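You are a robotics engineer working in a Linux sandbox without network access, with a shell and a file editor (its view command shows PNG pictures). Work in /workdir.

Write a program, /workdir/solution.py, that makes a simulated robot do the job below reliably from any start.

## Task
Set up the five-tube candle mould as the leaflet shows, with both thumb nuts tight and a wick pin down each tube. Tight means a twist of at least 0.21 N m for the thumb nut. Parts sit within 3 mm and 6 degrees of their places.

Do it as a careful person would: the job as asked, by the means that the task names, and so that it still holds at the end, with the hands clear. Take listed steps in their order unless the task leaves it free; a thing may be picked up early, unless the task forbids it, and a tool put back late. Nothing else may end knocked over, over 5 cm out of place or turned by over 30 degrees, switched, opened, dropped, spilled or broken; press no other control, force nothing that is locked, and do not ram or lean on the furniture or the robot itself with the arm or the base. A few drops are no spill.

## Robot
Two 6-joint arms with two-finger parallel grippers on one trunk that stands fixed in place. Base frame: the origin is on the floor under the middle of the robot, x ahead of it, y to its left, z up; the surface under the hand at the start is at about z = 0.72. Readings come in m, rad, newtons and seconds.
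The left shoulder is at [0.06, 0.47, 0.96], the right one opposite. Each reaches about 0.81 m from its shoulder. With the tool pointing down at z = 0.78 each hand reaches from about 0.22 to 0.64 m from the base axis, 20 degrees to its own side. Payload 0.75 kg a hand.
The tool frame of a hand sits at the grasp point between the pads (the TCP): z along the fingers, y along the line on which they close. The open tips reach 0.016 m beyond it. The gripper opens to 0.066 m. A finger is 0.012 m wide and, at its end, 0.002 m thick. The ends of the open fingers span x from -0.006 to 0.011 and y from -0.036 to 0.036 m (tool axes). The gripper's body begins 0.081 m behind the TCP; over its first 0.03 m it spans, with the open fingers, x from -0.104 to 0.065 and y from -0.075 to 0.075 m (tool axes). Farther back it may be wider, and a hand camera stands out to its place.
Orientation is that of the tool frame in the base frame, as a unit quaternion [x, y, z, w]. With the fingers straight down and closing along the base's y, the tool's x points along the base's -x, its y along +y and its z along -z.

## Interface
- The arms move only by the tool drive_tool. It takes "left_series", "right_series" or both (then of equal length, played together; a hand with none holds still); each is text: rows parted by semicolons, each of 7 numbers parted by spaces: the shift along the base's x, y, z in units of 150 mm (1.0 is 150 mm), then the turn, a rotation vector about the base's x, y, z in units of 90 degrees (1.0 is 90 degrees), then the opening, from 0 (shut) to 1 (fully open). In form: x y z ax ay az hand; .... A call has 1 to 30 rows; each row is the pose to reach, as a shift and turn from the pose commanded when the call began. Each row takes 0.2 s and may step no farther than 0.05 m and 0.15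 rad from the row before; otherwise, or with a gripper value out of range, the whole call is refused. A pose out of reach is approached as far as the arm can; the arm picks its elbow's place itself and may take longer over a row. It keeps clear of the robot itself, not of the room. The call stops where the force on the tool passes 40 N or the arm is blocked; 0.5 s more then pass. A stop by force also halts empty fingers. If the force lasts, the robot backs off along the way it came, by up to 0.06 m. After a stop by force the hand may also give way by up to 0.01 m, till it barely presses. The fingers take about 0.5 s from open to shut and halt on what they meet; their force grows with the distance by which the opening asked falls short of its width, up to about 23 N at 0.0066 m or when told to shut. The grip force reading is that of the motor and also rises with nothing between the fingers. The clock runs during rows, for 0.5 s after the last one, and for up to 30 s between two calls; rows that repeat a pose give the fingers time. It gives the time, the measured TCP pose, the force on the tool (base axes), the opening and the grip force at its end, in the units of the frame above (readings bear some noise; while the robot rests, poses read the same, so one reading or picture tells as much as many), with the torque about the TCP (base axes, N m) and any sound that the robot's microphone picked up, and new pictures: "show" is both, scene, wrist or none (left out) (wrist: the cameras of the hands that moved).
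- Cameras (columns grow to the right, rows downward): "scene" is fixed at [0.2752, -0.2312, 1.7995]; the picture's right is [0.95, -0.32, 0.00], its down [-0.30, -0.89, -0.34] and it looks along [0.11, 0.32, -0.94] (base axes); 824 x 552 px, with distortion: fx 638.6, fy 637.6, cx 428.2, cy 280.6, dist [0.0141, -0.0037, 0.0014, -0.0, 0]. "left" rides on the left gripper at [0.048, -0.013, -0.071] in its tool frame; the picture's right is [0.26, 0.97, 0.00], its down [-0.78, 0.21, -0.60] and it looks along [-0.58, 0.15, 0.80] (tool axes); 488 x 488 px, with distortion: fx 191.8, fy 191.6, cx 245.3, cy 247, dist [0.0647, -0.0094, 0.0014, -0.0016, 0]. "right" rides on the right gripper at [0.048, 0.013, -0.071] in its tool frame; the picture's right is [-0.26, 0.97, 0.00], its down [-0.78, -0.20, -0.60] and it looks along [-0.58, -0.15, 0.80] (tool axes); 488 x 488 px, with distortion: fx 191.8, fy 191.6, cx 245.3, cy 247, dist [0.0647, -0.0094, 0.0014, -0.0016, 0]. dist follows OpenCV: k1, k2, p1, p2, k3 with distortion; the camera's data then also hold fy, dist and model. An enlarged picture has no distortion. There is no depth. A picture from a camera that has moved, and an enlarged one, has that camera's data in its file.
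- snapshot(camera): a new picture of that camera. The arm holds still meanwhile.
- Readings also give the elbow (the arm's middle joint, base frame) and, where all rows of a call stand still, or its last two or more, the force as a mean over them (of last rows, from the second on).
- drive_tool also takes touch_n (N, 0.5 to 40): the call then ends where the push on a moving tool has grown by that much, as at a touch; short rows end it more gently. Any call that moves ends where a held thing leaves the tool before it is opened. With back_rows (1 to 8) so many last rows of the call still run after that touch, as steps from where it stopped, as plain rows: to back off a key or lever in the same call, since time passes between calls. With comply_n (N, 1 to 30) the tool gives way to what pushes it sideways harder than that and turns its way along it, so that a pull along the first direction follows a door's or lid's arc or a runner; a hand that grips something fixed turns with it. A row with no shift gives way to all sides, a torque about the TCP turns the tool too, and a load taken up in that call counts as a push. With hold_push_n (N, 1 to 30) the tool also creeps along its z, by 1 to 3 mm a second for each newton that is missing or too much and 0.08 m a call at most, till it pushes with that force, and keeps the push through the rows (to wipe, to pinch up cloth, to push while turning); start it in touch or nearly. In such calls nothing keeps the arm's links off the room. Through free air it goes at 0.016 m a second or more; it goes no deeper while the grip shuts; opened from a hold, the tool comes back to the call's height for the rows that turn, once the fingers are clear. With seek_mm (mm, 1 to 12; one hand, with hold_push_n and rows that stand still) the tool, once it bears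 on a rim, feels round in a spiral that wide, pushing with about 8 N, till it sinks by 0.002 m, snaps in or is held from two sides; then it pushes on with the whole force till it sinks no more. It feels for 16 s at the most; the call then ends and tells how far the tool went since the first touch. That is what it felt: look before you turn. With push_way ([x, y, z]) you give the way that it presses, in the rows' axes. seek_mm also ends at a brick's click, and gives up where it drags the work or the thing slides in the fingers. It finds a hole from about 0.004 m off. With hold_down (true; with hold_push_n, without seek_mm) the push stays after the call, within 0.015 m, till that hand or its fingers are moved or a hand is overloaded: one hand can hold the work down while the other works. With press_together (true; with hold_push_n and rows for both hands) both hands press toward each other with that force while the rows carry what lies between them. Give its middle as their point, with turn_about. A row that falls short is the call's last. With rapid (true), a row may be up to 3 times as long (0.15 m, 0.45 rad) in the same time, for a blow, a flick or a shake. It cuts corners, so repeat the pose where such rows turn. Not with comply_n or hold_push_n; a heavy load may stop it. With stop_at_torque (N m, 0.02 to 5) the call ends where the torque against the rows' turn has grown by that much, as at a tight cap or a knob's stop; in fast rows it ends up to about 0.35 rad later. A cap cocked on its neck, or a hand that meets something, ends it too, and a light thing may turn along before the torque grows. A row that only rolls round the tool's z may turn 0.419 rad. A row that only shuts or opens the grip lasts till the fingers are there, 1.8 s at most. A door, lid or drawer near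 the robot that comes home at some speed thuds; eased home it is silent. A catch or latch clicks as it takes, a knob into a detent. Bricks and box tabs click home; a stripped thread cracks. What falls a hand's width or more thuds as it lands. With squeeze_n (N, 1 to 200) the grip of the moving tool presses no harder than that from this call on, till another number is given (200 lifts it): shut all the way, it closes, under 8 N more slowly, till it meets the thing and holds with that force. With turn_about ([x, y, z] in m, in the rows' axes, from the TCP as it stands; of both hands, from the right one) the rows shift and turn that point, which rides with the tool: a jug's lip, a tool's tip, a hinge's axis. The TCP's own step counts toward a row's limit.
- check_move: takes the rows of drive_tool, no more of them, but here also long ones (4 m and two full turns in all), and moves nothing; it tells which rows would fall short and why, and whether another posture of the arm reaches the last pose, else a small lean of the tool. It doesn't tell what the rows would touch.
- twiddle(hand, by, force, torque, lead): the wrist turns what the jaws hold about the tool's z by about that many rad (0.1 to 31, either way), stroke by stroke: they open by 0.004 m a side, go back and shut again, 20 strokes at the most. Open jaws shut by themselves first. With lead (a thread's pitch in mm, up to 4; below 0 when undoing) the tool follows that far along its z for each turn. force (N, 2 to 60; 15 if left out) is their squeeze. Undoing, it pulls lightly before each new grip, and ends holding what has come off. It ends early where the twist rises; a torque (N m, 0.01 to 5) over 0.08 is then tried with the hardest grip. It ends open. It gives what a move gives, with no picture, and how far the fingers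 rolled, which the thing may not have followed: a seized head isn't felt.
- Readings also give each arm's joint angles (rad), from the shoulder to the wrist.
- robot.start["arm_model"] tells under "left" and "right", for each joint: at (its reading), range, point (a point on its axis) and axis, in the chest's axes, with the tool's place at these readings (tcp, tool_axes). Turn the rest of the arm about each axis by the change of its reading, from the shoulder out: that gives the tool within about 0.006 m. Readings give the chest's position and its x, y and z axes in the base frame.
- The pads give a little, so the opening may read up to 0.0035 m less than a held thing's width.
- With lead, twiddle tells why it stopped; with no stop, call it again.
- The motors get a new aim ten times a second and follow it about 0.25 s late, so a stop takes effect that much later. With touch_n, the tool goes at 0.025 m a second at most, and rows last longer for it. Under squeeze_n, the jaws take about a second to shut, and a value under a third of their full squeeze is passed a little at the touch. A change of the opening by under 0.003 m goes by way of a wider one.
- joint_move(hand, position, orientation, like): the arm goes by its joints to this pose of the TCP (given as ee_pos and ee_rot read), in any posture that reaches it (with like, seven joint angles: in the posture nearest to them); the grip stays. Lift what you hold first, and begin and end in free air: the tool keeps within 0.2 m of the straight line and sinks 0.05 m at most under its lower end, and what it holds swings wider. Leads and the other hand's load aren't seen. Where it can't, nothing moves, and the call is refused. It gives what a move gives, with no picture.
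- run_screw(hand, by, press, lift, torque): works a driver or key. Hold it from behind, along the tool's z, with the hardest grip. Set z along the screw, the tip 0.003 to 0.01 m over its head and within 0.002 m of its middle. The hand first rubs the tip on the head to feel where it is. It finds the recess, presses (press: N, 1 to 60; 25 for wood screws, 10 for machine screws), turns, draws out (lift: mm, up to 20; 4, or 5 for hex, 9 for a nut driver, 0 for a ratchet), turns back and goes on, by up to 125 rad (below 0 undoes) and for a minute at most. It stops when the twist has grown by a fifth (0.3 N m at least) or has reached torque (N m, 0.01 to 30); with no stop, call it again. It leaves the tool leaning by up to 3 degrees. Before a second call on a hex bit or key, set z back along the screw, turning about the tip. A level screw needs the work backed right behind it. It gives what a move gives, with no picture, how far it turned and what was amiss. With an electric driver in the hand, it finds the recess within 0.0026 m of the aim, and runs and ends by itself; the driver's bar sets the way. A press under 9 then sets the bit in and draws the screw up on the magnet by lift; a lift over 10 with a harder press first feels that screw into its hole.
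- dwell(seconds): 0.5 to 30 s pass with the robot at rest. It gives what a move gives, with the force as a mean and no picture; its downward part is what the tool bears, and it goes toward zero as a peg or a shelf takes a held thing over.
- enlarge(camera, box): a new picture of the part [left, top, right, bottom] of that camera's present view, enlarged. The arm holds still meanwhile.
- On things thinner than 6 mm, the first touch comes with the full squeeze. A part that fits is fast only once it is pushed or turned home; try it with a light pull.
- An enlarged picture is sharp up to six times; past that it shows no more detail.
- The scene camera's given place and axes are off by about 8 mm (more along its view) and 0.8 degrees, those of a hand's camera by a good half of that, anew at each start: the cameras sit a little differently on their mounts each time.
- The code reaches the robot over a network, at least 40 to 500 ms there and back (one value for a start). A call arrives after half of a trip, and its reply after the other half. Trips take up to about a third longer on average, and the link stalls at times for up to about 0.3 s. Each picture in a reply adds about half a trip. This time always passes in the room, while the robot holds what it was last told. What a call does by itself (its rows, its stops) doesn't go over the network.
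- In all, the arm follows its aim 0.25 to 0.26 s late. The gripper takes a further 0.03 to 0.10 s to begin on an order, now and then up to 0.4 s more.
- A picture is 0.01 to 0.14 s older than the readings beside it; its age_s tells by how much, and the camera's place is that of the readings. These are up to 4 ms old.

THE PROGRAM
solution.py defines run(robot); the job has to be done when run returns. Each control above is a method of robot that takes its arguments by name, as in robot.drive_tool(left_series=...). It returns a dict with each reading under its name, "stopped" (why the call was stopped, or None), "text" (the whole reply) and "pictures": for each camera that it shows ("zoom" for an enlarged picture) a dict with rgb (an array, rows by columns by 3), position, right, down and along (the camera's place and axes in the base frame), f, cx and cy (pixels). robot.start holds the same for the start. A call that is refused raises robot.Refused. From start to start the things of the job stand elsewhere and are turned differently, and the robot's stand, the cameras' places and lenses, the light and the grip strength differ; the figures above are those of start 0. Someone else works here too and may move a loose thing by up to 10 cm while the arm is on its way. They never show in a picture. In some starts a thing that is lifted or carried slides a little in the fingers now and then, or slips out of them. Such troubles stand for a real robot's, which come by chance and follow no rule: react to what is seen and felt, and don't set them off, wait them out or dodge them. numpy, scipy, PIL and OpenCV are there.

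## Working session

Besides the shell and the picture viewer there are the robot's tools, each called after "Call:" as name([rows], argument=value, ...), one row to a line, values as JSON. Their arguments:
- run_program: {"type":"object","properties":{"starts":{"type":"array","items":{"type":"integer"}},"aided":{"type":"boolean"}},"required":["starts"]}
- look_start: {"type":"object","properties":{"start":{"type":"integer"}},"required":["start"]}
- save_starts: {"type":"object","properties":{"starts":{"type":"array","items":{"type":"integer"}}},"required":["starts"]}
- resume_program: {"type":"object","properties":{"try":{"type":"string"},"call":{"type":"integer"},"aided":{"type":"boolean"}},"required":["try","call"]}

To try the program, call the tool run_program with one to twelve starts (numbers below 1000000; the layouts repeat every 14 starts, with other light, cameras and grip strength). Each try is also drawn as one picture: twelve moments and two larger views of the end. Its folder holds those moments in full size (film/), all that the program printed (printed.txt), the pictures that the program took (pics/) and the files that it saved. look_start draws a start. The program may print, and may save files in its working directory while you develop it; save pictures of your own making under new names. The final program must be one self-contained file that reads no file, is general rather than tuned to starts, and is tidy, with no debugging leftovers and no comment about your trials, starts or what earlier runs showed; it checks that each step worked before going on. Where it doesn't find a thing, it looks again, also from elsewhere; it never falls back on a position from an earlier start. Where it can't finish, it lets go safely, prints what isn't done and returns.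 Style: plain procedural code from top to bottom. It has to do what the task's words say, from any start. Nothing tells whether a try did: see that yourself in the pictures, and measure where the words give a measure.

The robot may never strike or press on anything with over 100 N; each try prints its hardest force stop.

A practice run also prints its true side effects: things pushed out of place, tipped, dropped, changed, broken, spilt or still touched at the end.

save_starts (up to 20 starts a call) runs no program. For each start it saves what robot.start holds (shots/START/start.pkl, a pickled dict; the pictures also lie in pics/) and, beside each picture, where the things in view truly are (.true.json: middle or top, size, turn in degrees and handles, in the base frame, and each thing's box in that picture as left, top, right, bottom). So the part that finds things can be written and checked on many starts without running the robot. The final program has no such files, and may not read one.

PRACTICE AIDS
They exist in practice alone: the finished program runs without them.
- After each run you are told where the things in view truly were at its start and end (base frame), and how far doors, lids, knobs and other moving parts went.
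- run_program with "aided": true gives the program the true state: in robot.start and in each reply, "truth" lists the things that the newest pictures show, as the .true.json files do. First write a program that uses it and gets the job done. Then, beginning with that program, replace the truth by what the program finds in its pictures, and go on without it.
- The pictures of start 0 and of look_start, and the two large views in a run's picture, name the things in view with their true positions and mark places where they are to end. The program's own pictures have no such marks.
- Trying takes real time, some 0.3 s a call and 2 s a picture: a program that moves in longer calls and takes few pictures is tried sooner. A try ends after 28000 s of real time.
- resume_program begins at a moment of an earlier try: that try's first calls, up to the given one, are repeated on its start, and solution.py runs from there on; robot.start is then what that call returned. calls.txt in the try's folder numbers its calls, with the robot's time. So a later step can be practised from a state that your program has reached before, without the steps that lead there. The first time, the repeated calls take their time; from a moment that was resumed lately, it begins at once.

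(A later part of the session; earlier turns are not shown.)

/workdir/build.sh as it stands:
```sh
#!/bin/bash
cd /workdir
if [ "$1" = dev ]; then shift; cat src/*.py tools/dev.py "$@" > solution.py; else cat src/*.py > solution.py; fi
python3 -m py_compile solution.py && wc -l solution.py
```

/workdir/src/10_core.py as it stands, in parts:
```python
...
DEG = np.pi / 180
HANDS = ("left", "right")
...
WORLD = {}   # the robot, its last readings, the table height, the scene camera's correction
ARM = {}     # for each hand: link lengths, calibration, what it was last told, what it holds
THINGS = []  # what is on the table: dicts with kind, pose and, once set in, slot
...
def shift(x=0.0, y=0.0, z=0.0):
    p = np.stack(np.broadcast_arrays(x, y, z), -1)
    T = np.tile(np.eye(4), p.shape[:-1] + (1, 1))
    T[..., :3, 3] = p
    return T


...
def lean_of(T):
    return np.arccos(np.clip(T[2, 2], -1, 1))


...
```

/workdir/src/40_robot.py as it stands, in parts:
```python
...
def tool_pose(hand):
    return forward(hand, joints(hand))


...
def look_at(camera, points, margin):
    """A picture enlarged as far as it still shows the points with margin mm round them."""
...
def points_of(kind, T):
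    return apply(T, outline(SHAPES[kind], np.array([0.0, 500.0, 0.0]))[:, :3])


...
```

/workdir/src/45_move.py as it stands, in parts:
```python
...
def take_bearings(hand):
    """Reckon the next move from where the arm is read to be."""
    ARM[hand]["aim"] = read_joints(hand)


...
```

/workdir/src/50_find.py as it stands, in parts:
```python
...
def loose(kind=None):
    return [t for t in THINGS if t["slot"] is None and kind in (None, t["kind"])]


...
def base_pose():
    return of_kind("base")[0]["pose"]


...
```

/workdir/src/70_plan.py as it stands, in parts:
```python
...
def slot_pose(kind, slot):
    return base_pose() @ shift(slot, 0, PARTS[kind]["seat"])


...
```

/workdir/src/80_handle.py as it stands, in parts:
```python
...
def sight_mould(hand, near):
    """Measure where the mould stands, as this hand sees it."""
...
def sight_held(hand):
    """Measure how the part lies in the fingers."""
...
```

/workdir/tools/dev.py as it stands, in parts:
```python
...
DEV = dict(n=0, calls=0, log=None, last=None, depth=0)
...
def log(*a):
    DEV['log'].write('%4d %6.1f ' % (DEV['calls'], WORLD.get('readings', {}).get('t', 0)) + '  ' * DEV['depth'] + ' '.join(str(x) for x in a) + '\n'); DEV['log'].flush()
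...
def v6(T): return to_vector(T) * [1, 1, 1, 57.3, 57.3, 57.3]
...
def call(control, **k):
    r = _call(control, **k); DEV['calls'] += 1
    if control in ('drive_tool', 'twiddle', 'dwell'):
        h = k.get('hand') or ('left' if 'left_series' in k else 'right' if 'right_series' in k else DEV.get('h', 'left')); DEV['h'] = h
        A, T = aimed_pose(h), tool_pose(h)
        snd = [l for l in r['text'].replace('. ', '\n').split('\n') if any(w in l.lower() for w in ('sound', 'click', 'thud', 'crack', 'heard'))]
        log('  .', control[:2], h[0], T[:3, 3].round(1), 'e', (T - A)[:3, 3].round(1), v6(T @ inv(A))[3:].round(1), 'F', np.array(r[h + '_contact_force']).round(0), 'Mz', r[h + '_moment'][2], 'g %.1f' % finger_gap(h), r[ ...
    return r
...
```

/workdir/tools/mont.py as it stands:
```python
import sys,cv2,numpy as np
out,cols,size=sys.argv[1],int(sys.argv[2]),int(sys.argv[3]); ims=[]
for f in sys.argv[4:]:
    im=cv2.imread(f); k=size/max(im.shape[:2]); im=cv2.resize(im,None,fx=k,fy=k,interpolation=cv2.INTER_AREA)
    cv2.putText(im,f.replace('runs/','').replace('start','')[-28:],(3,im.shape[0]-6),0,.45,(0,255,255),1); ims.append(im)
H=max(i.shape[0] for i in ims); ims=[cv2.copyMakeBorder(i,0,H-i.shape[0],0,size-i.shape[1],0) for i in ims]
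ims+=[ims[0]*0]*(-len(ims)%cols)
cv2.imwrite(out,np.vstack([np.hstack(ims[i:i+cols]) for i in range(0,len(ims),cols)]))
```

Call:
run_program(starts=[9,7,4,24], aided=true)

```text
start 9: the program ran to its end; ended at 342 s after 229 calls; force stops 0; side effects: tm seal3 is still touched; tm seal3 does not stay where it was left; picture: runs/011_start9/film.png
truly, at the start (base frame, m): mould base middle [0.356, -0.069, 0.794], turned -89.0 degrees; tip seal middle [0.665, 0.209, 0.735], turned 40.0 degrees; mould tube middle [0.407, 0.305, 0.76], turned -23.0 degrees; wick pin middle [0.415, -0.309, 0.785], turned -96.0 degrees; tip seal middle [0.465, 0.282, 0.735], turned 176.0 degrees; mould tube middle [0.464, 0.079, 0.76], turned 88.0 degrees; wick pin middle [0.41, -0.359, 0.785], turned -96.0 degrees; tip seal middle [0.338, 0.143, 0.735], turned 177.0 degrees; mould tube middle [0.455, -0.038, 0.76], turned 133.0 degrees; wick pin middle [0.404, -0.409, 0.785], turned -96.0 degrees; tip seal middle [0.399, 0.164, 0.735], turned 95.0 degrees; mould tube middle [0.565, 0.302, 0.76], turned -135.0 degrees; wick pin middle [0.462, -0.339, 0.785], turned -96.0 degrees; tip seal middle [0.47, 0.164, 0.735], turned -133.0 degrees; mould tube middle [0.529, 0.251, 0.76], turned 62.0 degrees; wick pin middle [0.457, -0.389, 0.785], turned -96.0 degrees
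truly, at the end (base frame, m): mould base middle [0.355, -0.067, 0.794], turned -89.0 degrees; tip seal middle [0.665, 0.209, 0.735], turned 40.0 degrees; mould tube middle [0.407, 0.305, 0.76], turned -23.0 degrees; wick pin middle [0.415, -0.309, 0.785], turned -96.0 degrees; tip seal middle [0.353, 0.013, 0.745], turned -34.0 degrees; mould tube middle [0.464, 0.079, 0.76], turned 88.0 degrees; wick pin middle [0.41, -0.359, 0.785], turned -96.0 degrees; tip seal middle [0.338, 0.143, 0.735], turned 177.0 degrees; mould tube middle [0.455, -0.038, 0.76], turned 133.0 degrees; wick pin middle [0.404, -0.409, 0.785], turned -96.0 degrees; tip seal middle [0.356, -0.108, 0.777], turned 25.0 degrees; mould tube middle [0.565, 0.302, 0.76], turned -135.0 degrees; wick pin middle [0.462, -0.339, 0.785], turned -96.0 degrees; tip seal middle [0.353, -0.069, 0.748], turned -172.0 degrees; mould tube middle [0.529, 0.251, 0.76], turned 62.0 degrees; wick pin middle [0.457, -0.389, 0.785], turned -96.0 degrees
Trouble: the mould is not where it was
real 314 cpu 31 sim 341

start 7: the program ran to its end; ended at 561 s after 338 calls; force stops 0; side effects: tm tube0 is still touched; tm tube0 does not stay where it was left; picture: runs/011_start7/film.png
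truly, at the start (base frame, m): mould base middle [0.333, -0.079, 0.794], turned -60.0 degrees; tip seal middle [0.307, 0.254, 0.735], turned 48.0 degrees; mould tube middle [0.606, 0.334, 0.76], turned -163.0 degrees; wick pin middle [0.499, -0.218, 0.785], turned -97.0 degrees; tip seal middle [0.265, 0.337, 0.735], turned -6.0 degrees; mould tube middle [0.423, 0.114, 0.76], turned -15.0 degrees; wick pin middle [0.493, -0.268, 0.785], turned -97.0 degrees; tip seal middle [0.341, 0.109, 0.735], turned 95.0 degrees; mould tube middle [0.554, 0.386, 0.76], turned 88.0 degrees; wick pin middle [0.487, -0.318, 0.785], turned -97.0 degrees; tip seal middle [0.467, 0.294, 0.735], turned -28.0 degrees; mould tube middle [0.454, 0.188, 0.76], turned -174.0 degrees; wick pin middle [0.546, -0.25, 0.785], turned -97.0 degrees; tip seal middle [0.238, 0.142, 0.735], turned 179.0 degrees; mould tube middle [0.391, 0.23, 0.76], turned -125.0 degrees; wick pin middle [0.539, -0.299, 0.785], turned -97.0 degrees
truly, at the end (base frame, m): mould base middle [0.333, -0.079, 0.794], turned -60.0 degrees; tip seal middle [0.333, -0.079, 0.745], turned 66.0 degrees; mould tube middle [0.315, -0.045, 0.828], turned 147.0 degrees; wick pin middle [0.499, -0.218, 0.785], turned -97.0 degrees; tip seal middle [0.293, -0.01, 0.745], turned -45.0 degrees; mould tube middle [0.423, 0.114, 0.76], turned -15.0 degrees; wick pin middle [0.493, -0.268, 0.785], turned -97.0 degrees; tip seal middle [0.374, -0.148, 0.745], turned -106.0 degrees; mould tube middle [0.294, -0.01, 0.788], turned 39.0 degrees; wick pin middle [0.487, -0.318, 0.785], turned -97.0 degrees; tip seal middle [0.313, -0.045, 0.745], turned -98.0 degrees; mould tube middle [0.454, 0.188, 0.76], turned -174.0 degrees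; wick pin middle [0.546, -0.25, 0.785], turned -97.0 degrees; tip seal middle [0.353, -0.114, 0.745], turned -92.0 degrees; mould tube middle [0.391, 0.23, 0.76], turned -125.0 degrees; wick pin middle [0.539, -0.299, 0.785], turned -97.0 degrees
Trouble: the mould is not where it was
real 520 cpu 40 sim 561

start 4: the program ran to its end; ended at 742 s after 434 calls; force stops 0; side effects: tm trough is still touched; picture: runs/011_start4/film.png
truly, at the start (base frame, m): mould base middle [0.342, 0.101, 0.794], turned 120.0 degrees; tip seal middle [0.679, 0.368, 0.735], turned 83.0 degrees; mould tube middle [0.375, 0.284, 0.76], turned -39.0 degrees; wick pin middle [0.468, -0.195, 0.785], turned -75.0 degrees; tip seal middle [0.429, 0.451, 0.735], turned 73.0 degrees; mould tube middle [0.482, 0.241, 0.76], turned -53.0 degrees; wick pin middle [0.481, -0.243, 0.785], turned -75.0 degrees; tip seal middle [0.362, 0.356, 0.735], turned -170.0 degrees; mould tube middle [0.534, 0.426, 0.76], turned -101.0 degrees; wick pin middle [0.495, -0.291, 0.785], turned -75.0 degrees; tip seal middle [0.285, 0.385, 0.735], turned 118.0 degrees; mould tube middle [0.447, 0.321, 0.76], turned 92.0 degrees; wick pin middle [0.523, -0.206, 0.785], turned -75.0 degrees; tip seal middle [0.414, 0.393, 0.735], turned 56.0 degrees; mould tube middle [0.473, 0.39, 0.76], turned -159.0 degrees; wick pin middle [0.536, -0.254, 0.785], turned -75.0 degrees
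truly, at the end (base frame, m): mould base middle [0.343, 0.101, 0.794], turned 120.0 degrees; tip seal middle [0.343, 0.101, 0.745], turned 71.0 degrees; mould tube middle [0.362, 0.067, 0.788], turned -63.0 degrees; wick pin middle [0.468, -0.195, 0.785], turned -75.0 degrees; tip seal middle [0.303, 0.17, 0.745], turned -5.0 degrees; mould tube middle [0.383, 0.032, 0.788], turned -70.0 degrees; wick pin middle [0.481, -0.243, 0.785], turned -75.0 degrees; tip seal middle [0.362, 0.066, 0.745], turned -89.0 degrees; mould tube middle [0.303, 0.171, 0.788], turned -143.0 degrees; wick pin middle [0.495, -0.291, 0.785], turned -75.0 degrees; tip seal middle [0.383, 0.032, 0.745], turned -145.0 degrees; mould tube middle [0.342, 0.102, 0.788], turned 59.0 degrees; wick pin middle [0.523, -0.206, 0.785], turned -75.0 degrees; tip seal middle [0.323, 0.136, 0.745], turned 17.0 degrees; mould tube middle [0.323, 0.136, 0.788], turned 161.0 degrees; wick pin middle [0.536, -0.254, 0.785], turned -75.0 degrees
Trouble: the seal is not where it was
Trouble: the seal is not where it was
Trouble: the mould is not where it was
real 675 cpu 55 sim 742

start 24: the program ran to its end; ended at 396 s after 247 calls; force stops 0; side effects: none; picture: runs/011_start24/film.png
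truly, at the start (base frame, m): mould base middle [0.387, 0.06, 0.794], turned -104.0 degrees; tip seal middle [0.248, 0.239, 0.735], turned -176.0 degrees; mould tube middle [0.475, 0.472, 0.76], turned -102.0 degrees; wick pin middle [0.517, -0.122, 0.785], turned -96.0 degrees; tip seal middle [0.395, 0.283, 0.735], turned -102.0 degrees; mould tube middle [0.603, 0.484, 0.76], turned 137.0 degrees; wick pin middle [0.512, -0.172, 0.785], turned -96.0 degrees; tip seal middle [0.455, 0.247, 0.735], turned 67.0 degrees; mould tube middle [0.74, 0.332, 0.76], turned -45.0 degrees; wick pin middle [0.507, -0.222, 0.785], turned -96.0 degrees; tip seal middle [0.401, 0.409, 0.735], turned -165.0 degrees; mould tube middle [0.542, 0.349, 0.764], turned 67.0 degrees; wick pin middle [0.564, -0.152, 0.785], turned -96.0 degrees; tip seal middle [0.739, 0.265, 0.735], turned -89.0 degrees; mould tube middle [0.331, 0.351, 0.76], turned 41.0 degrees; wick pin middle [0.559, -0.202, 0.785], turned -96.0 degrees
truly, at the end (base frame, m): mould base middle [0.387, 0.059, 0.794], turned -104.0 degrees; tip seal middle [0.367, -0.018, 0.745], turned -40.0 degrees; mould tube middle [0.475, 0.472, 0.76], turned -102.0 degrees; wick pin middle [0.517, -0.122, 0.785], turned -96.0 degrees; tip seal middle [0.397, 0.098, 0.745], turned -126.0 degrees; mould tube middle [0.603, 0.484, 0.76], turned 137.0 degrees; wick pin middle [0.512, -0.172, 0.785], turned -96.0 degrees; tip seal middle [0.377, 0.021, 0.745], turned 3.0 degrees; mould tube middle [0.74, 0.332, 0.76], turned -45.0 degrees; wick pin middle [0.507, -0.222, 0.785], turned -96.0 degrees; tip seal middle [0.407, 0.137, 0.745], turned 75.0 degrees; mould tube middle [0.542, 0.349, 0.764], turned 67.0 degrees;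 wick pin middle [0.564, -0.152, 0.785], turned -96.0 degrees; tip seal middle [0.739, 0.265, 0.735], turned -89.0 degrees; mould tube middle [0.331, 0.351, 0.76], turned 41.0 degrees; wick pin middle [0.559, -0.202, 0.785], turned -96.0 degrees
Trouble: no hand can bring the seal to its place
Trouble: no hand can bring the seal to its place
Trouble: no hand can bring the seal to its place
real 368 cpu 41 sim 387
```

```bash
cd /workdir && cat > tools/lg.sh <<'EOF'
#!/bin/bash
# lg.sh run [from to]: log without moves, or with moves for a range of calls
f=/workdir/runs/$1/log.txt
if [ -n "$2" ]; then awk -v a=$2 -v b=$3 '$1>=a && $1<=b' $f | sed 's/  */ /g' | cut -c1-170; else grep -v '  \. \|>park\|>sight\|>line_up\|>lower\|>let_go' $f | sed 's/  */ /g' | cut -c1-130; fi
EOF
chmod +x tools/lg.sh; for s in 9 7 4 24; do echo == $s; grep "STEP\|<lower\|PRINT\|set_down" runs/011_start$s/log.txt | awk '{if($3=="STEP")printf "\n%s %s:",$1,$4; else if($3=="<lower") printf " %s",$4; else printf " [%s]",$3}'; echo; done; tools/lg.sh 011_start9 | tail -42
```

```text
== 9

63 seal: 4.88 5.71 6.13 4.37 4.89 6.45
162 seal: 5.59 -0.61
211 seal: [PRINT]
== 7

59 seal: -2.21
96 seal: -1.62
125 seal: -2.26
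158 seal: -1.39
190 seal: 4.23 5.75 3.99 5.27 -2.30 [>set_down] -1.91
293 tube: -1.29
323 tube: [PRINT]
== 4

59 seal: -2.07
85 seal: [PRINT]
100 seal: 2.31
126 seal: -1.79
156 seal: -2.40
188 seal: [PRINT]
203 seal: -1.93 [>set_down] -2.52
258 tube: -1.98
289 tube: -1.76
317 tube: -1.91
350 tube: -1.17
387 tube: -1.93
417 trough: [PRINT]
== 24

54 seal: -0.74
81 seal: -0.90
108 seal: 7.36 5.94 5.69 5.91 5.34 6.19
198 seal: -1.35
230 seal: [PRINT]
240 seal: [PRINT]
247 seal: [PRINT]
 158 237.7 <lower 6.45
 162 242.3 fit f037 score 0.09 n 102 d [-0.4 -0.6 -0.2 0.3 -0.2 -0. ]
 162 242.3 STEP seal
 162 242.3 >take left seal@[465. 279. 720.] [469.8 284.4 743.9]/24
 166 253.3 fit f038 score 0.54 n 137 d [ 0.3 0.6 -0.7 0. 0. -0. ]
 168 255.3 fit f039 score 0.54 n 137 d [ 0. 0.4 -0.2 0. -0. -0. ]
 174 263.5 >set_in left 80 [346. 8.2 754.9]/24
 178 275.1 fit f040 score 0.57 n 108 d [ 0.3 -0.3 1. -0.2 -0.1 -0. ]
 180 277.9 fit f041 score 0.43 n 130 d [-0.2 1.4 -0.7 -0. -0. -0. ]
 181 277.9 fit f042 score 0.58 n 108 d [ 0. -0. -0. -0.1 0. 0. ]
 191 289.8 <lower 5.59
 194 292.1 fit f043 score 0.51 n 106 d [ 0.5 0. -0.3 -0. -0.1 -0. ]
 195 292.1 fit f044 score 0.59 n 106 d [ 0. 0. 0. 0. 0. -0.]
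 208 306.2 <lower -0.61
 211 309.6 fit f045 score 0.66 n 114 d [-0.4 0.1 -0.6 -0.1 0.1 -0. ]
 211 309.6 STEP seal
 211 309.6 >take left seal@[398. 161. 720.] [396.8 160.9 746.2]/24
 216 322.2 fit f046 score 0.70 n 130 d [ 1. 0.6 -0. 0. -0. 0. ]
 218 324.0 fit f047 score 0.67 n 128 d [-0.2 -0. -0.1 -0. -0. -0. ]
 224 332.2 >set_in left -40 [ 352.2 -107.8 756.5]/24
 227 338.4 fit f048 score 0.70 n 101 d [ 0.2 -0.4 0.2 -0.5 -0. 0. ]
 229 341.2 fit f049 score 0.31 n 261 d [-0.2 -1.2 0.2 -0. -0. 0.3]
 229 341.2 PRINT Trouble: the mould is not where it was
 229 341.2 CAL left [ 0.78 0.14 -0.13 -1.23 -0.37 -1.62] [-1.34 -3.49 -1.23 0.01 0.15 -0.16]
 229 341.2 CAL right [ 0.52 0.11 0.27 -2.51 0.73 -1.66] [-2.77 0.53 -9.9 -0.29 -0.22 -0.02]
 229 341.2 THING base 0 [352.1 -69.1 719.9 0. 0. 90.8] [0. 0. 0. 0. 0. 0.]
 229 341.2 THING trough None [ 535.2 -134. 718.4 0. 0. 94.9] 
 229 341.2 THING bar None [ 646.7 -390.4 718.3 0. -0. 95. ] 
 229 341.2 THING rack None [572. 111.5 718.9 0. -0. -90.3] 
 229 341.2 THING block None [ 431.8 -364.7 719.2 -0. 0.1 -96.5] 
 229 341.2 THING seal None [664.3 204.6 720. 0. -0. 0. ] 
 229 341.2 THING seal 0 [352.4 -69.9 729.6 0.3 -0.3 -39.7] [ -0.8 -0.3 9.8 -0. -0.5 -130.5]
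 229 341.2 THING seal None [ 354.4 -110.3 895.2 -0. -0.3 -70. ] 
 229 341.2 THING seal 80 [351.3 10.6 729.3 -0.1 -0.1 150.7] [79.7 -0.4 9.4 -0.1 0. 59.9]
 229 341.2 THING seal None [337.1 141.1 719.4 0. 0. 0. ] 
 229 341.2 THING nut None [ 577.8 -481.1 719.8 -0. 0. 1.3] 
 229 341.2 THING nut None [ 295.5 -447.6 719.5 -0. 0. 0.4] 
 229 341.2 THING tube None [453.3 -40.9 719.2 0. 0. -0. ] 
 229 341.2 THING tube None [565.4 298.6 720. 0. 0. 0. ] 
 229 341.2 THING tube None [462.6 76.1 719.7 0. 0. -0. ] 
 229 341.2 THING tube None [529.2 247.5 719.4 0. 0. 0. ] 
 229 341.2 THING tube None [406.9 302.2 719.7 0. 0. -0. ] 
```

```bash
cd /workdir && tools/lg.sh 011_start9 63 112 | cut -c1-140; echo; tools/lg.sh 011_start24 | awk '$1>=108 && $1<=198'
```

```text
 63 115.1 STEP seal
 63 115.1 >park right
 63 115.1 >take left seal@[469. 161. 719.] [468.6 161.4 746. ]/18
 64 133.9 . dr l [468.4 161. 914.2] e [-0.2 -0.5 1.4] [0.2 0.3 0. ] F [-9. 5. 0.] Mz 0.05 g 40.1 
 65 136.0 . dr l [469.9 160.1 794.4] e [ 1.3 -1.3 -1.6] [-0.2 -0.3 0.1] F [ 1. -2. 3.] Mz 0.01 g 40.1 
 66 136.0 fit f022 score 0.68 n 132 d [ 1.1 0.3 -0. -0. -0. -0. ]
 67 138.0 . dr l [467.7 162.5 767.3] e [-2. 0.7 -0.7] [ 0.4 0.2 -0. ] F [-4. 3. 2.] Mz 0.06 g 40.1 
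 68 138.0 fit f023 score 0.66 n 130 d [-0.2 -0.1 -0.3 -0. -0. -0. ]
 68 138.0 >line_up left [469.5 161.6 745.7]/18 ([ 3. 0. 10.]) 0 1.00
 69 139.8 . dr l [471.4 160.8 756.1] e [ 1.8 -0.8 0.4] [-0. 0. 0.] F [-8. 4. 3.] Mz -0.02 g 40.1 
 70 140.7 . dr l [471.5 161.2 752.5] e [ 1.9 -0.4 0.9] [-0.2 -0.4 0.1] F [ 3. -0. 3.] Mz -0.06 g 40.1 
 71 142.2 . dr l [469. 161.4 747.5] e [-0.9 -0.2 -0.2] [0. 0.1 0.2] F [-4. 3. 3.] Mz 0.03 g 40.1 
 72 143.0 . dr l [469.2 161.2 747.4] e [ 0.2 -0.2 1.1] [-0.1 -0.1 0. ] F [-6. 4. 3.] Mz 0.0 g 40.1 
 73 143.9 . dr l [469.5 160.9 747.2] e [ 0.3 -0.3 0.9] [-0.1 -0. 0. ] F [-2. 2. 3.] Mz 0.0 g 40.1 
 74 144.8 . dr l [469.7 160.6 745.9] e [ 0.2 -0.2 -0.5] [-0.1 -0.1 -0. ] F [-4. 2. 4.] Mz 0.03 g 40.1 
 75 146.1 . dr l [469.5 160.8 745.4] e [ 0.1 -0.1 -1. ] [ 0. -0.1 -0.2] F [-5. 4. 3.] Mz 0.1 g 24.4 
 76 148.2 . dr l [467.8 161.4 770.2] e [-1.7 -0.2 -0.5] [-0.2 0.1 -0.2] F [ 6. -5. -5.] Mz -0.01 g 24.4 
 76 148.2 >set_in left 0 [354. -71.1 756.3]/18
 77 150.7 . dr l [467.5 163.2 917.8] e [-0.3 1.7 -3.3] [0.4 0.1 0.1] F [-1. 0. -6.] Mz -0.04 g 24.4 
 78 153.8 . dr l [354.7 -68.7 922.2] e [0.7 2.4 1. ] [0.2 0.3 0.3] F [-9. 14. -2.] Mz 0.06 g 24.4 
 78 153.8 >sight_held left
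 79 153.8 fit f024 score 0.65 n 103 d [-0.2 -0.3 0.5 -0.5 0.1 0. ]
 79 153.8 >sight_seat left 0 [354. -71.1 756.3]/18
 80 156.6 . dr l [355. -75.2 788.9] e [ 0.6 -3.3 2.8] [-0.5 -0.4 -0.1] F [ 1. -3. 2.] Mz 0.05 g 24.4 
 80 156.6 >sight_mould left [354.1 -71.4 735.8]/0
 81 156.6 fit f025 score 0.44 n 160 d [-0.1 -0.2 0.3 -0. 0. -0. ]
 81 156.6 >sight_held left
 82 156.6 fit f026 score 0.62 n 101 d [-0.1 0. 0.1 -0. 0. 0. ]
 82 156.6 >line_up left [354.6 -72.1 756.3]/18 [[ 8.66 -0.28 24.79]] 8.50 0.50
 83 158.7 . dr l [353.5 -71.9 774.5] e [-1.1 0.2 -0.3] [ 0.2 0.2 -0.1] F [ 2. -3. 2.] Mz -0.02 g 24.4 
 84 160.4 . dr l [354.8 -71. 766.2] e [0.5 1.1 0.2] [ 0.1 -0.2 -0.1] F [ 1. -3. 3.] Mz 0.06 g 24.4 
 85 161.3 . dr l [355.2 -70.5 765.3] e [ 0.6 1.3 -1.2] [ 0.2 -0. -0.3] F [-0. 1. 3.] Mz -0.08 g 24.4 
 86 162.2 . dr l [354.9 -72.1 765.4] e [ 0.2 -0.4 -0.2] [-0.1 -0.1 0. ] F [ 0. -1. 2.] Mz -0.03 g 24.4 
 86 162.2 >lower left [354.6 -72.1 756.3]/18 [[ 8.66 -0.28 24.79]] [ 4. 0. -4. -4. -4.]
 87 163.7 . dr l [354.4 -72. 761.2] e [-0.5 0.1 0.8] [0.2 0.3 0.3] F [-2. 3. 5.] Mz -0.12 g 24.4 
 88 165.1 . dr l [354.4 -72.4 761.2] e [ 0. -0.4 4.9] [ 0.2 0.1 -0. ] F [-13. 22. 12.] Mz -0.04 g 24.4 
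 89 166.6 . dr l [354.5 -72.6 761.2] e [ 0.1 -0.2 5.3] [-0. 0. 0.] F [-7. 13. 16.] Mz -0.12 g 24.4 
 90 167.5 . dr l [354.5 -72.7 761.3] e [-0.1 -0.1 -4.7] [-0. -0. -0.] F [-3. 6. 4.] Mz -0.07 g 24.4 
 90 167.5 <lower 4.88
 91 169.0 . dr l [354.7 -73.1 769.3] e [ 0.1 -1.1 -7. ] [-0.6 -0.1 0.2] F [ 8. -13. -5.] Mz 0.01 g 24.4 
 91 169.0 >sight_seat left 0 [354. -71.1 756.3]/18
 92 169.8 . dr l [354.1 -71.4 786.9] e [-0.5 0.7 0.6] [-0.2 0. 0.1] F [ 4. -6. -5.] Mz -0.08 g 24.4 
 92 169.8 >sight_mould left [354.2 -71.5 736.1]/0
 93 169.8 fit f027 score 0.56 n 110 d [ 0.3 -0.4 0.1 -0. 0. 0. ]
 93 169.8 >sight_held left
 94 169.8 fit f028 score 0.63 n 101 d [ 0. 0. -0. 0.1 0.1 -0. ]
 94 169.8 >line_up left [354.9 -71.8 756.5]/18 [[ 8.68 -0.26 24.82]] 8.50 0.50
 95 172.0 . dr l [354.8 -72.1 776.6] e [-0.2 -0.3 1.6] [-0. -0.2 -0.4] F [-3. 4. 3.] Mz 0.06 g 24.4 
 96 173.7 . dr l [354.3 -71.5 764.2] e [-0.4 0.6 -1.1] [ 0.1 0.1 -0.1] F [-7. 10. 2.] Mz 0.09 g 24.4 
 97 174.6 . dr l [355. -70.8 763.1] e [ 0.3 0.9 -1.3] [0.2 0.2 0. ] F [-8. 13. 2.] Mz 0.02 g 24.4 
 98 175.4 . dr l [355.4 -71.3 763.3] e [ 0.4 0.3 -0. ] [ 0.2 -0. -0. ] F [-6. 10. 2.] Mz -0.08 g 24.4 
 99 176.3 . dr l [355.5 -71.3 763.4] e [ 0.5 0.4 -0. ] [ 0.1 -0.1 -0.1] F [-6. 9. 3.] Mz -0.03 g 24.4 
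 100 177.3 . dr l [355.3 -71.7 763.4] e [ 0.2 -0. -0.1] [ 0. -0.1 0.1] F [-7. 11. 3.] Mz -0.05 g 24.4 
 100 177.3 >lower left [354.9 -71.8 756.5]/18 [[ 8.68 -0.26 24.82]] [ 4. 0. -4. -4. -4.]
 101 178.2 . dr l [355.1 -72.5 762.2] e [-0.2 -0.8 1.8] [-0. 0.2 0.1] F [-8. 15. 4.] Mz -0.09 g 24.4 
 102 179.6 . dr l [355. -72.9 762.2] e [-0.1 -0.4 5.7] [-0. 0.1 0. ] F [-12. 19. 9.] Mz 0.02 g 24.4 
 103 180.5 . dr l [355. -72.9 762.1] e [ 0. 0. -2.] [-0.1 -0.1 0.1] F [ 6. -10. -0.] Mz -0.13 g 24.4 
 103 180.5 <lower 5.71
 104 182.0 . dr l [355.6 -71.1 771.4] e [ 0.7 0.7 -5.1] [-0. -0.2 -0. ] F [ 10. -14. -4.] Mz -0.06 g 24.4 
 104 182.0 >sight_seat left 0 [354. -71.1 756.3]/18
 105 182.9 . dr l [354.2 -71.3 784. ] e [-0.8 0.4 -2.5] [0.2 0.2 0.2] F [ 1. 1. -5.] Mz -0.05 g 24.4 
 105 182.9 >sight_mould left [354.6 -71.2 736.2]/0
 106 182.9 fit f029 score 0.58 n 110 d [-0. 0.1 0.2 -0. -0. -0.1]
 106 182.9 >sight_held left
 107 182.9 fit f030 score 0.63 n 101 d [-0. 0. 0. 0.1 -0. 0. ]
 107 182.9 >line_up left [354.9 -73. 756.7]/18 [[ 8.69 -0.26 24.77]] 8.50 0.50
 108 185.0 . dr l [353.8 -74.1 777.4] e [-1.2 -1.1 2.2] [-0.1 0.3 -0.1] F [-9. 13. 1.] Mz 0.03 g 24.4 
 109 186.8 . dr l [356.6 -75.8 770.5] e [ 1.9 -2.5 3.6] [-0.7 -0.6 -0. ] F [ 2. -3. 1.] Mz 0.06 g 24.4 
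 110 188.3 . dr l [354.7 -71.5 765.5] e [-0.4 2.1 -1.6] [ 0.2 -0.1 -0.1] F [-2. 6. 2.] Mz -0.04 g 24.4 
 111 189.1 . dr l [353.7 -71.8 764.8] e [-1.1 0.9 -1.1] [0.3 0.3 0.1] F [-4. 8. 3.] Mz -0.03 g 24.4 
 112 190.0 . dr l [354.1 -72.3 764.2] e [-0.5 0.4 -1. ] [ 0.4 0.3 -0. ] F [-8. 13. 3.] Mz 0.04 g 24.4 

 108 209.2 fit f033 score 0.56 n 102 d [ 0.3 -0.2 -0.4 0. 0.3 0. ]
 108 209.2 STEP seal
 108 209.2 >take left seal@[404. 410. 720.] [411.2 411.6 744.5]/24
 112 219.1 fit f034 score 0.44 n 122 d [-0.7 -2.4 1. -0. 0. -0. ]
 114 221.3 fit f035 score 0.42 n 134 d [-0. 0.2 0.2 -0. 0. -0. ]
 120 230.4 >set_in left 80 [409.4 129.4 754.6]/24
 123 238.6 fit f036 score 0.54 n 114 d [-0.6 -0.3 0. -0.2 0.1 -0. ]
 125 241.6 fit f037 score 0.41 n 313 d [-0.2 0.6 0. -0. -0.1 0.1]
 126 241.6 fit f038 score 0.56 n 103 d [-0.1 0. 0. 0.1 0.2 -0. ]
 138 256.6 <lower 7.36
 141 259.2 fit f039 score 0.43 n 295 d [-0.6 -0.6 0.4 -0. -0.1 0. ]
 142 259.2 fit f040 score 0.52 n 118 d [-0. -0.1 -0. -0.2 0. -0. ]
 150 269.8 <lower 5.94
 153 272.3 fit f041 score 0.44 n 285 d [ 0.6 0.3 -0.4 0. -0.1 -0. ]
 154 272.3 fit f042 score 0.54 n 105 d [ 0.1 0.1 -0. 0.2 -0.1 -0. ]
 160 281.5 <lower 5.69
 163 284.1 fit f043 score 0.43 n 289 d [-0.2 0. -0.2 -0. -0.1 0. ]
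 164 284.1 fit f044 score 0.53 n 111 d [-0. -0. 0. 0. -0. -0.]
 171 294.2 <lower 5.91
 174 296.7 fit f045 score 0.44 n 288 d [-0. 0.1 -0.2 0. -0.1 -0. ]
 175 296.7 fit f046 score 0.56 n 104 d [-0. 0. 0. 0. 0.1 -0. ]
 181 306.5 <lower 5.34
 184 309.1 fit f047 score 0.44 n 293 d [ 0.2 -0.2 -0. -0. -0.1 0. ]
 185 309.1 fit f048 score 0.51 n 114 d [-0. -0.1 0. -0.2 -0. 0. ]
 194 321.3 <lower 6.19
 198 325.9 fit f049 score 0.62 n 114 d [ 0.9 -1.6 -0.2 -0.2 0.3 0. ]
 198 325.9 STEP seal
 198 325.9 >take left seal@[250. 239. 720.] [254.9 234. 744.3]/24
```

```bash
cd /workdir && python3 tools/mont.py v/m.jpg 2 730 runs/011_start9/f027.jpg runs/011_start9/f028.jpg runs/011_start24/f039.jpg runs/011_start24/f040.jpg
```

```text
(no output)
```

View /workdir/v/m.jpg

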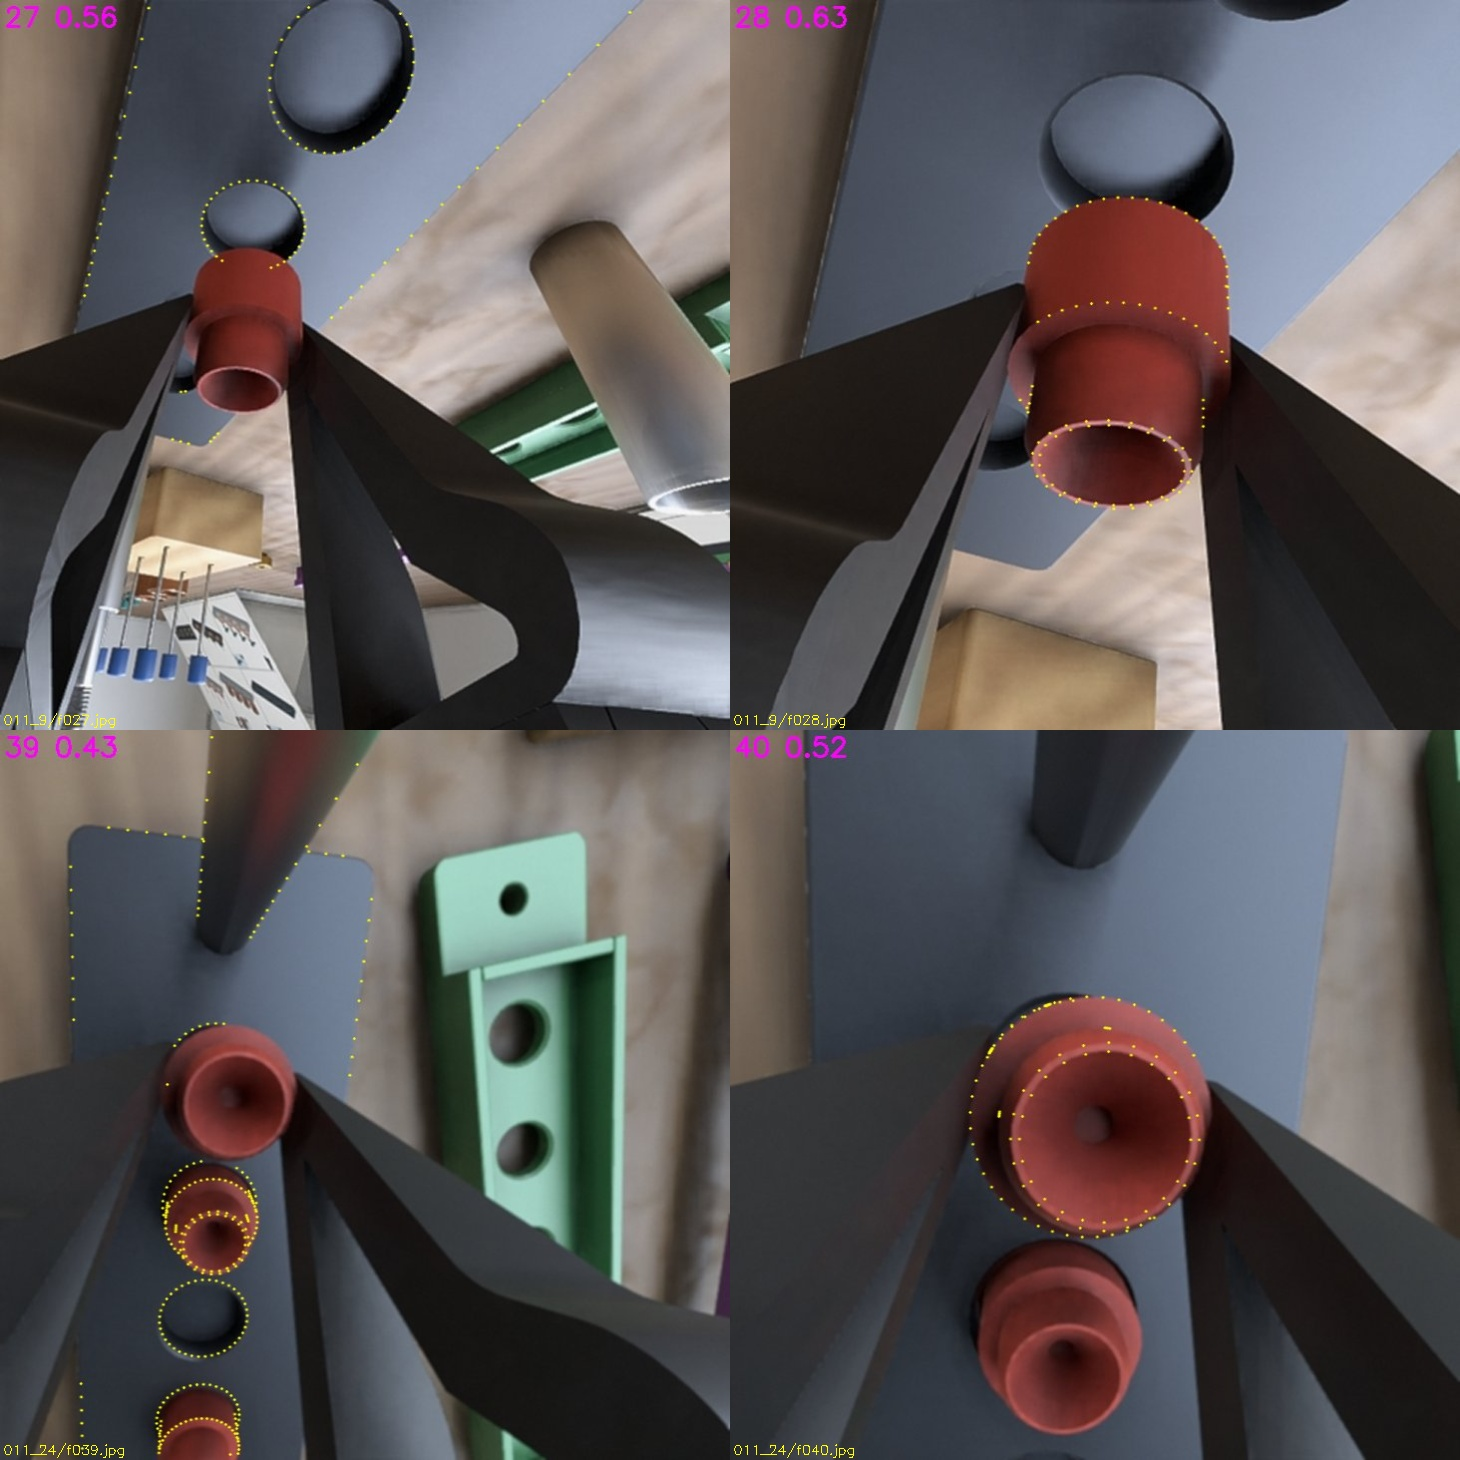

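```bash
cd /workdir && grep -h "THING seal -\?[0-9]\|THING tube -\?[0-9]" runs/011*/log.txt | sed 's/  */ /g; s/\[ /[/g' | awk '{print $4,$5,$12,$13,$14,$15,$16}' | tr '\n' ';'; cat >> tools/dev.py <<'EOF'
def restore(robot, run, n):
    st = pickle.load(open('/workdir/runs/%s/state%04d.pkl' % (run, n), 'rb'))
    ARM.update(st['ARM']); THINGS[:] = st['THINGS']; WORLD.update(st['WORLD']); WORLD.update(robot=robot, readings=dict(robot.start))
    if 'lenses' not in st: st['lenses'] = {c: robot.snapshot(camera=c)['pictures'][c] for c in ('scene', 'left', 'right')}; DEV['calls'] += 3
    robot.start['pictures'] = st['lenses']
    for h in HANDS: take_bearings(h)
def load_fit(run, n):
    f = open('/workdir/runs/%s/fits.pkl' % run, 'rb')
    for i in range(n): d = pickle.load(f)
    return d
EOF
cat > exp/e5.py <<'EOF'

def main(robot):
    restore(robot,'011_start9',63); hand='left'
    d=load_fit('011_start9',26); thing=min(loose('seal'),key=lambda t:norm(t['pose'][:2,3]-[469,161]))
    thing['in_hand']=inv(d['pic']['tool'])@d['result']['pose']; ARM[hand].update(held=thing,gap=0,parked=False)
    def show(tag):
        sight_held(hand)
        try: sight_mould(hand,shift(z=6)@slot_pose('seal',0))
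        except Trouble: pass
        r=call('snapshot',camera='scene')
        log('REL',tag,v6(inv(slot_pose('seal',0))@thing['pose'])[:3],'lean',lean_of(thing['pose'])/DEG,[t['centre'] for t in r['truth'] if norm(np.array(t['centre'][:2])-[.355,-.069])<.02])
    show('blocked')
    cv2.imwrite('sc.png',look_at('scene',points_of('base',base_pose()),10)['rgb'][...,::-1])
    T0=tool_pose(hand)
    r=call('drive_tool',left_series='0 0 0 0 0 0 0; 0 0 0 0 0 0 0; 0 0 0 0 0 0 0',hold_push_n=6,seek_mm=4,push_way=[0,0,-1]); log('TEXT',r['text'][:500].replace('\n',' '))
    show('seek')
EOF
./build.sh dev exp/e5.py
```

```text
seal 80 ] [79.4 0.6 9.8 -0.5;seal -40 [-40.4 0. 9.6 0.4 0.1;seal 40 [39.7 0.1 9.9 0.2 -0.;seal -80 [-80.5 -0.3 9.3 -0.2 0.1;seal 80 [79.7 0.3 9.1 0. -0.3;seal 0 [-0.7 0.1 8.5 0.1 0.1;seal 40 [39.5 -0.4 8.8 0. 0.1;seal -40 [-37.6 1.4 8.8 -0.6 1.;tube 0 ] [-0.2 -0.1 26.7 -0.3;tube -80 ] [-80. -0.8 26.8 -0.2;tube 80 [79.5 0.2 27.1 -0.4 0.4;tube -40 [-39.1 0.1 27.3 0.6 0.;tube 40 [39.2 -0.8 26.7 -0.5 0.3;seal -80 [-80.8 -0.1 9.2 -0.1 0.;seal 40 [39.7 0.5 8.2 -0.1 -0.1;seal -80 [-79.9 -0.3 8.8 0.1 -0.3;seal -40 [-39.8 0.3 8.4 0. -0.;seal 0 [0.3 0.5 7.9 0.2 0.1;seal 80 [79.8 0.5 8. 0.4 0.4;tube 80 [79.9 -0.2 26.8 0.2 0.3;seal 0 [-0.8 -0.3 9.8 -0. -0.5;seal 80 [79.7 -0.4 9.4 -0.1 0.;1445 solution.py
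```

Call:
resume_program(try="011_start9", call=90, aided=true)

```text
start 9: the program ran to its end; ended at 176 s after 11 calls; force stops 0; side effects: tm base is still touched; tm seal4 is still touched; picture: runs/012_start9/film.png
truly, at the start (base frame, m): mould base middle [0.356, -0.069, 0.794], turned -89.0 degrees; tip seal middle [0.665, 0.209, 0.735], turned 40.0 degrees; mould tube middle [0.407, 0.305, 0.76], turned -23.0 degrees; wick pin middle [0.415, -0.309, 0.785], turned -96.0 degrees; tip seal middle [0.465, 0.282, 0.735], turned 176.0 degrees; mould tube middle [0.464, 0.079, 0.76], turned 88.0 degrees; wick pin middle [0.41, -0.359, 0.785], turned -96.0 degrees; tip seal middle [0.338, 0.143, 0.735], turned 177.0 degrees; mould tube middle [0.455, -0.038, 0.76], turned 133.0 degrees; wick pin middle [0.404, -0.409, 0.785], turned -96.0 degrees; tip seal middle [0.399, 0.164, 0.735], turned 95.0 degrees; mould tube middle [0.565, 0.302, 0.76], turned -135.0 degrees; wick pin middle [0.462, -0.339, 0.785], turned -96.0 degrees; tip seal middle [0.47, 0.164, 0.735], turned -133.0 degrees; mould tube middle [0.529, 0.251, 0.76], turned 62.0 degrees; wick pin middle [0.457, -0.389, 0.785], turned -96.0 degrees
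truly, at the end (base frame, m): mould base middle [0.357, -0.071, 0.794], turned -89.0 degrees; tip seal middle [0.665, 0.209, 0.735], turned 40.0 degrees; mould tube middle [0.407, 0.305, 0.76], turned -23.0 degrees; wick pin middle [0.415, -0.309, 0.785], turned -96.0 degrees; tip seal middle [0.465, 0.282, 0.735], turned 176.0 degrees; mould tube middle [0.464, 0.079, 0.76], turned 88.0 degrees; wick pin middle [0.41, -0.359, 0.785], turned -96.0 degrees; tip seal middle [0.338, 0.143, 0.735], turned 177.0 degrees; mould tube middle [0.455, -0.038, 0.76], turned 133.0 degrees; wick pin middle [0.404, -0.409, 0.785], turned -96.0 degrees; tip seal middle [0.399, 0.164, 0.735], turned 95.0 degrees; mould tube middle [0.565, 0.302, 0.76], turned -135.0 degrees; wick pin middle [0.462, -0.339, 0.785], turned -96.0 degrees; tip seal middle [0.357, -0.071, 0.745], turned -172.0 degrees; mould tube middle [0.529, 0.251, 0.76], turned 62.0 degrees; wick pin middle [0.457, -0.389, 0.785], turned -96.0 degrees
real 20 cpu 1 sim 175
```

```bash
cd /workdir && grep -v "THING\|CAL" runs/012_start9/log.txt | cut -c1-600; python3 tools/mont.py v/m.jpg 2 600 runs/012_start9/f00[1-4].jpg
```

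```text
   3  167.5 >sight_held left
   4  167.5     fit f001 score 0.63 n 101 d [-0.1  0.1  0.   0.1  0.1  0. ]
   4  167.5 >sight_mould left [354.1 -71.4 735.8]/0
   5  167.5     fit f002 score 0.58 n 119 d [ 0.  -0.1  1.   0.   0.  -0.2]
   6  167.5 REL blocked [-1.34 -0.57  4.58] lean 0.36618892930743013 [[0.356, -0.069, 0.794], [0.356, -0.07, 0.751]]
   8  174.8   . dr l [355.1 -73.3 755.6] e [ 0.6 -0.6 -5.5] [-2.9 -1.6  0.6] F [-1.  2.  2.] Mz 0.04 g 24.3 stopped in row 3 (left hand): it sank and bears again, or is held from two sides; the commanded pose is now the measured one
   8  174.8 TEXT t: 174.8 left_ee_pos: [0.3592, -0.0699, 0.7563] left_ee_rot: [0.601, 0.778, -0.119, 0.14] left_contact_force: [-1.3, 1.6, 2.2] left_mean force: [0.19, -0.06, 7.74] left_moment: [0.01, -0.03, 0.04] left_finger_gap: 0.0243 left_finger_force: 33.0 left_joint angles: [1.026, 0.974, 0.0, 1.068, 0.173, 0.759, -0.396] left_elbow: [0.2053, 0.2293, 1.0764] right_ee_pos: [0.053, -0.1939, 1.0012] right_ee_rot: [-0.688, 0.725, 0.026, -0.007] right_contact_force: [0.6, -0.1, 0.0] right_mean force: [-0.06, -0
   8  174.8 >sight_held left
   9  174.8     fit f003 score 0.51 n 102 d [-0.2  0.2 -0.   0.7  0.7 -0. ]
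   9  174.8 >sight_mould left [354.2 -71.3 736.7]/0
  10  174.8     fit f004 score 0.62 n 114 d [-1.8 -1.   0.7  0.  -0.   0. ]
  11  174.8 REL seek [-0.78 -0.87 -1.92] lean 2.0097988668237865 [[0.357, -0.071, 0.794], [0.357, -0.071, 0.745]]
```

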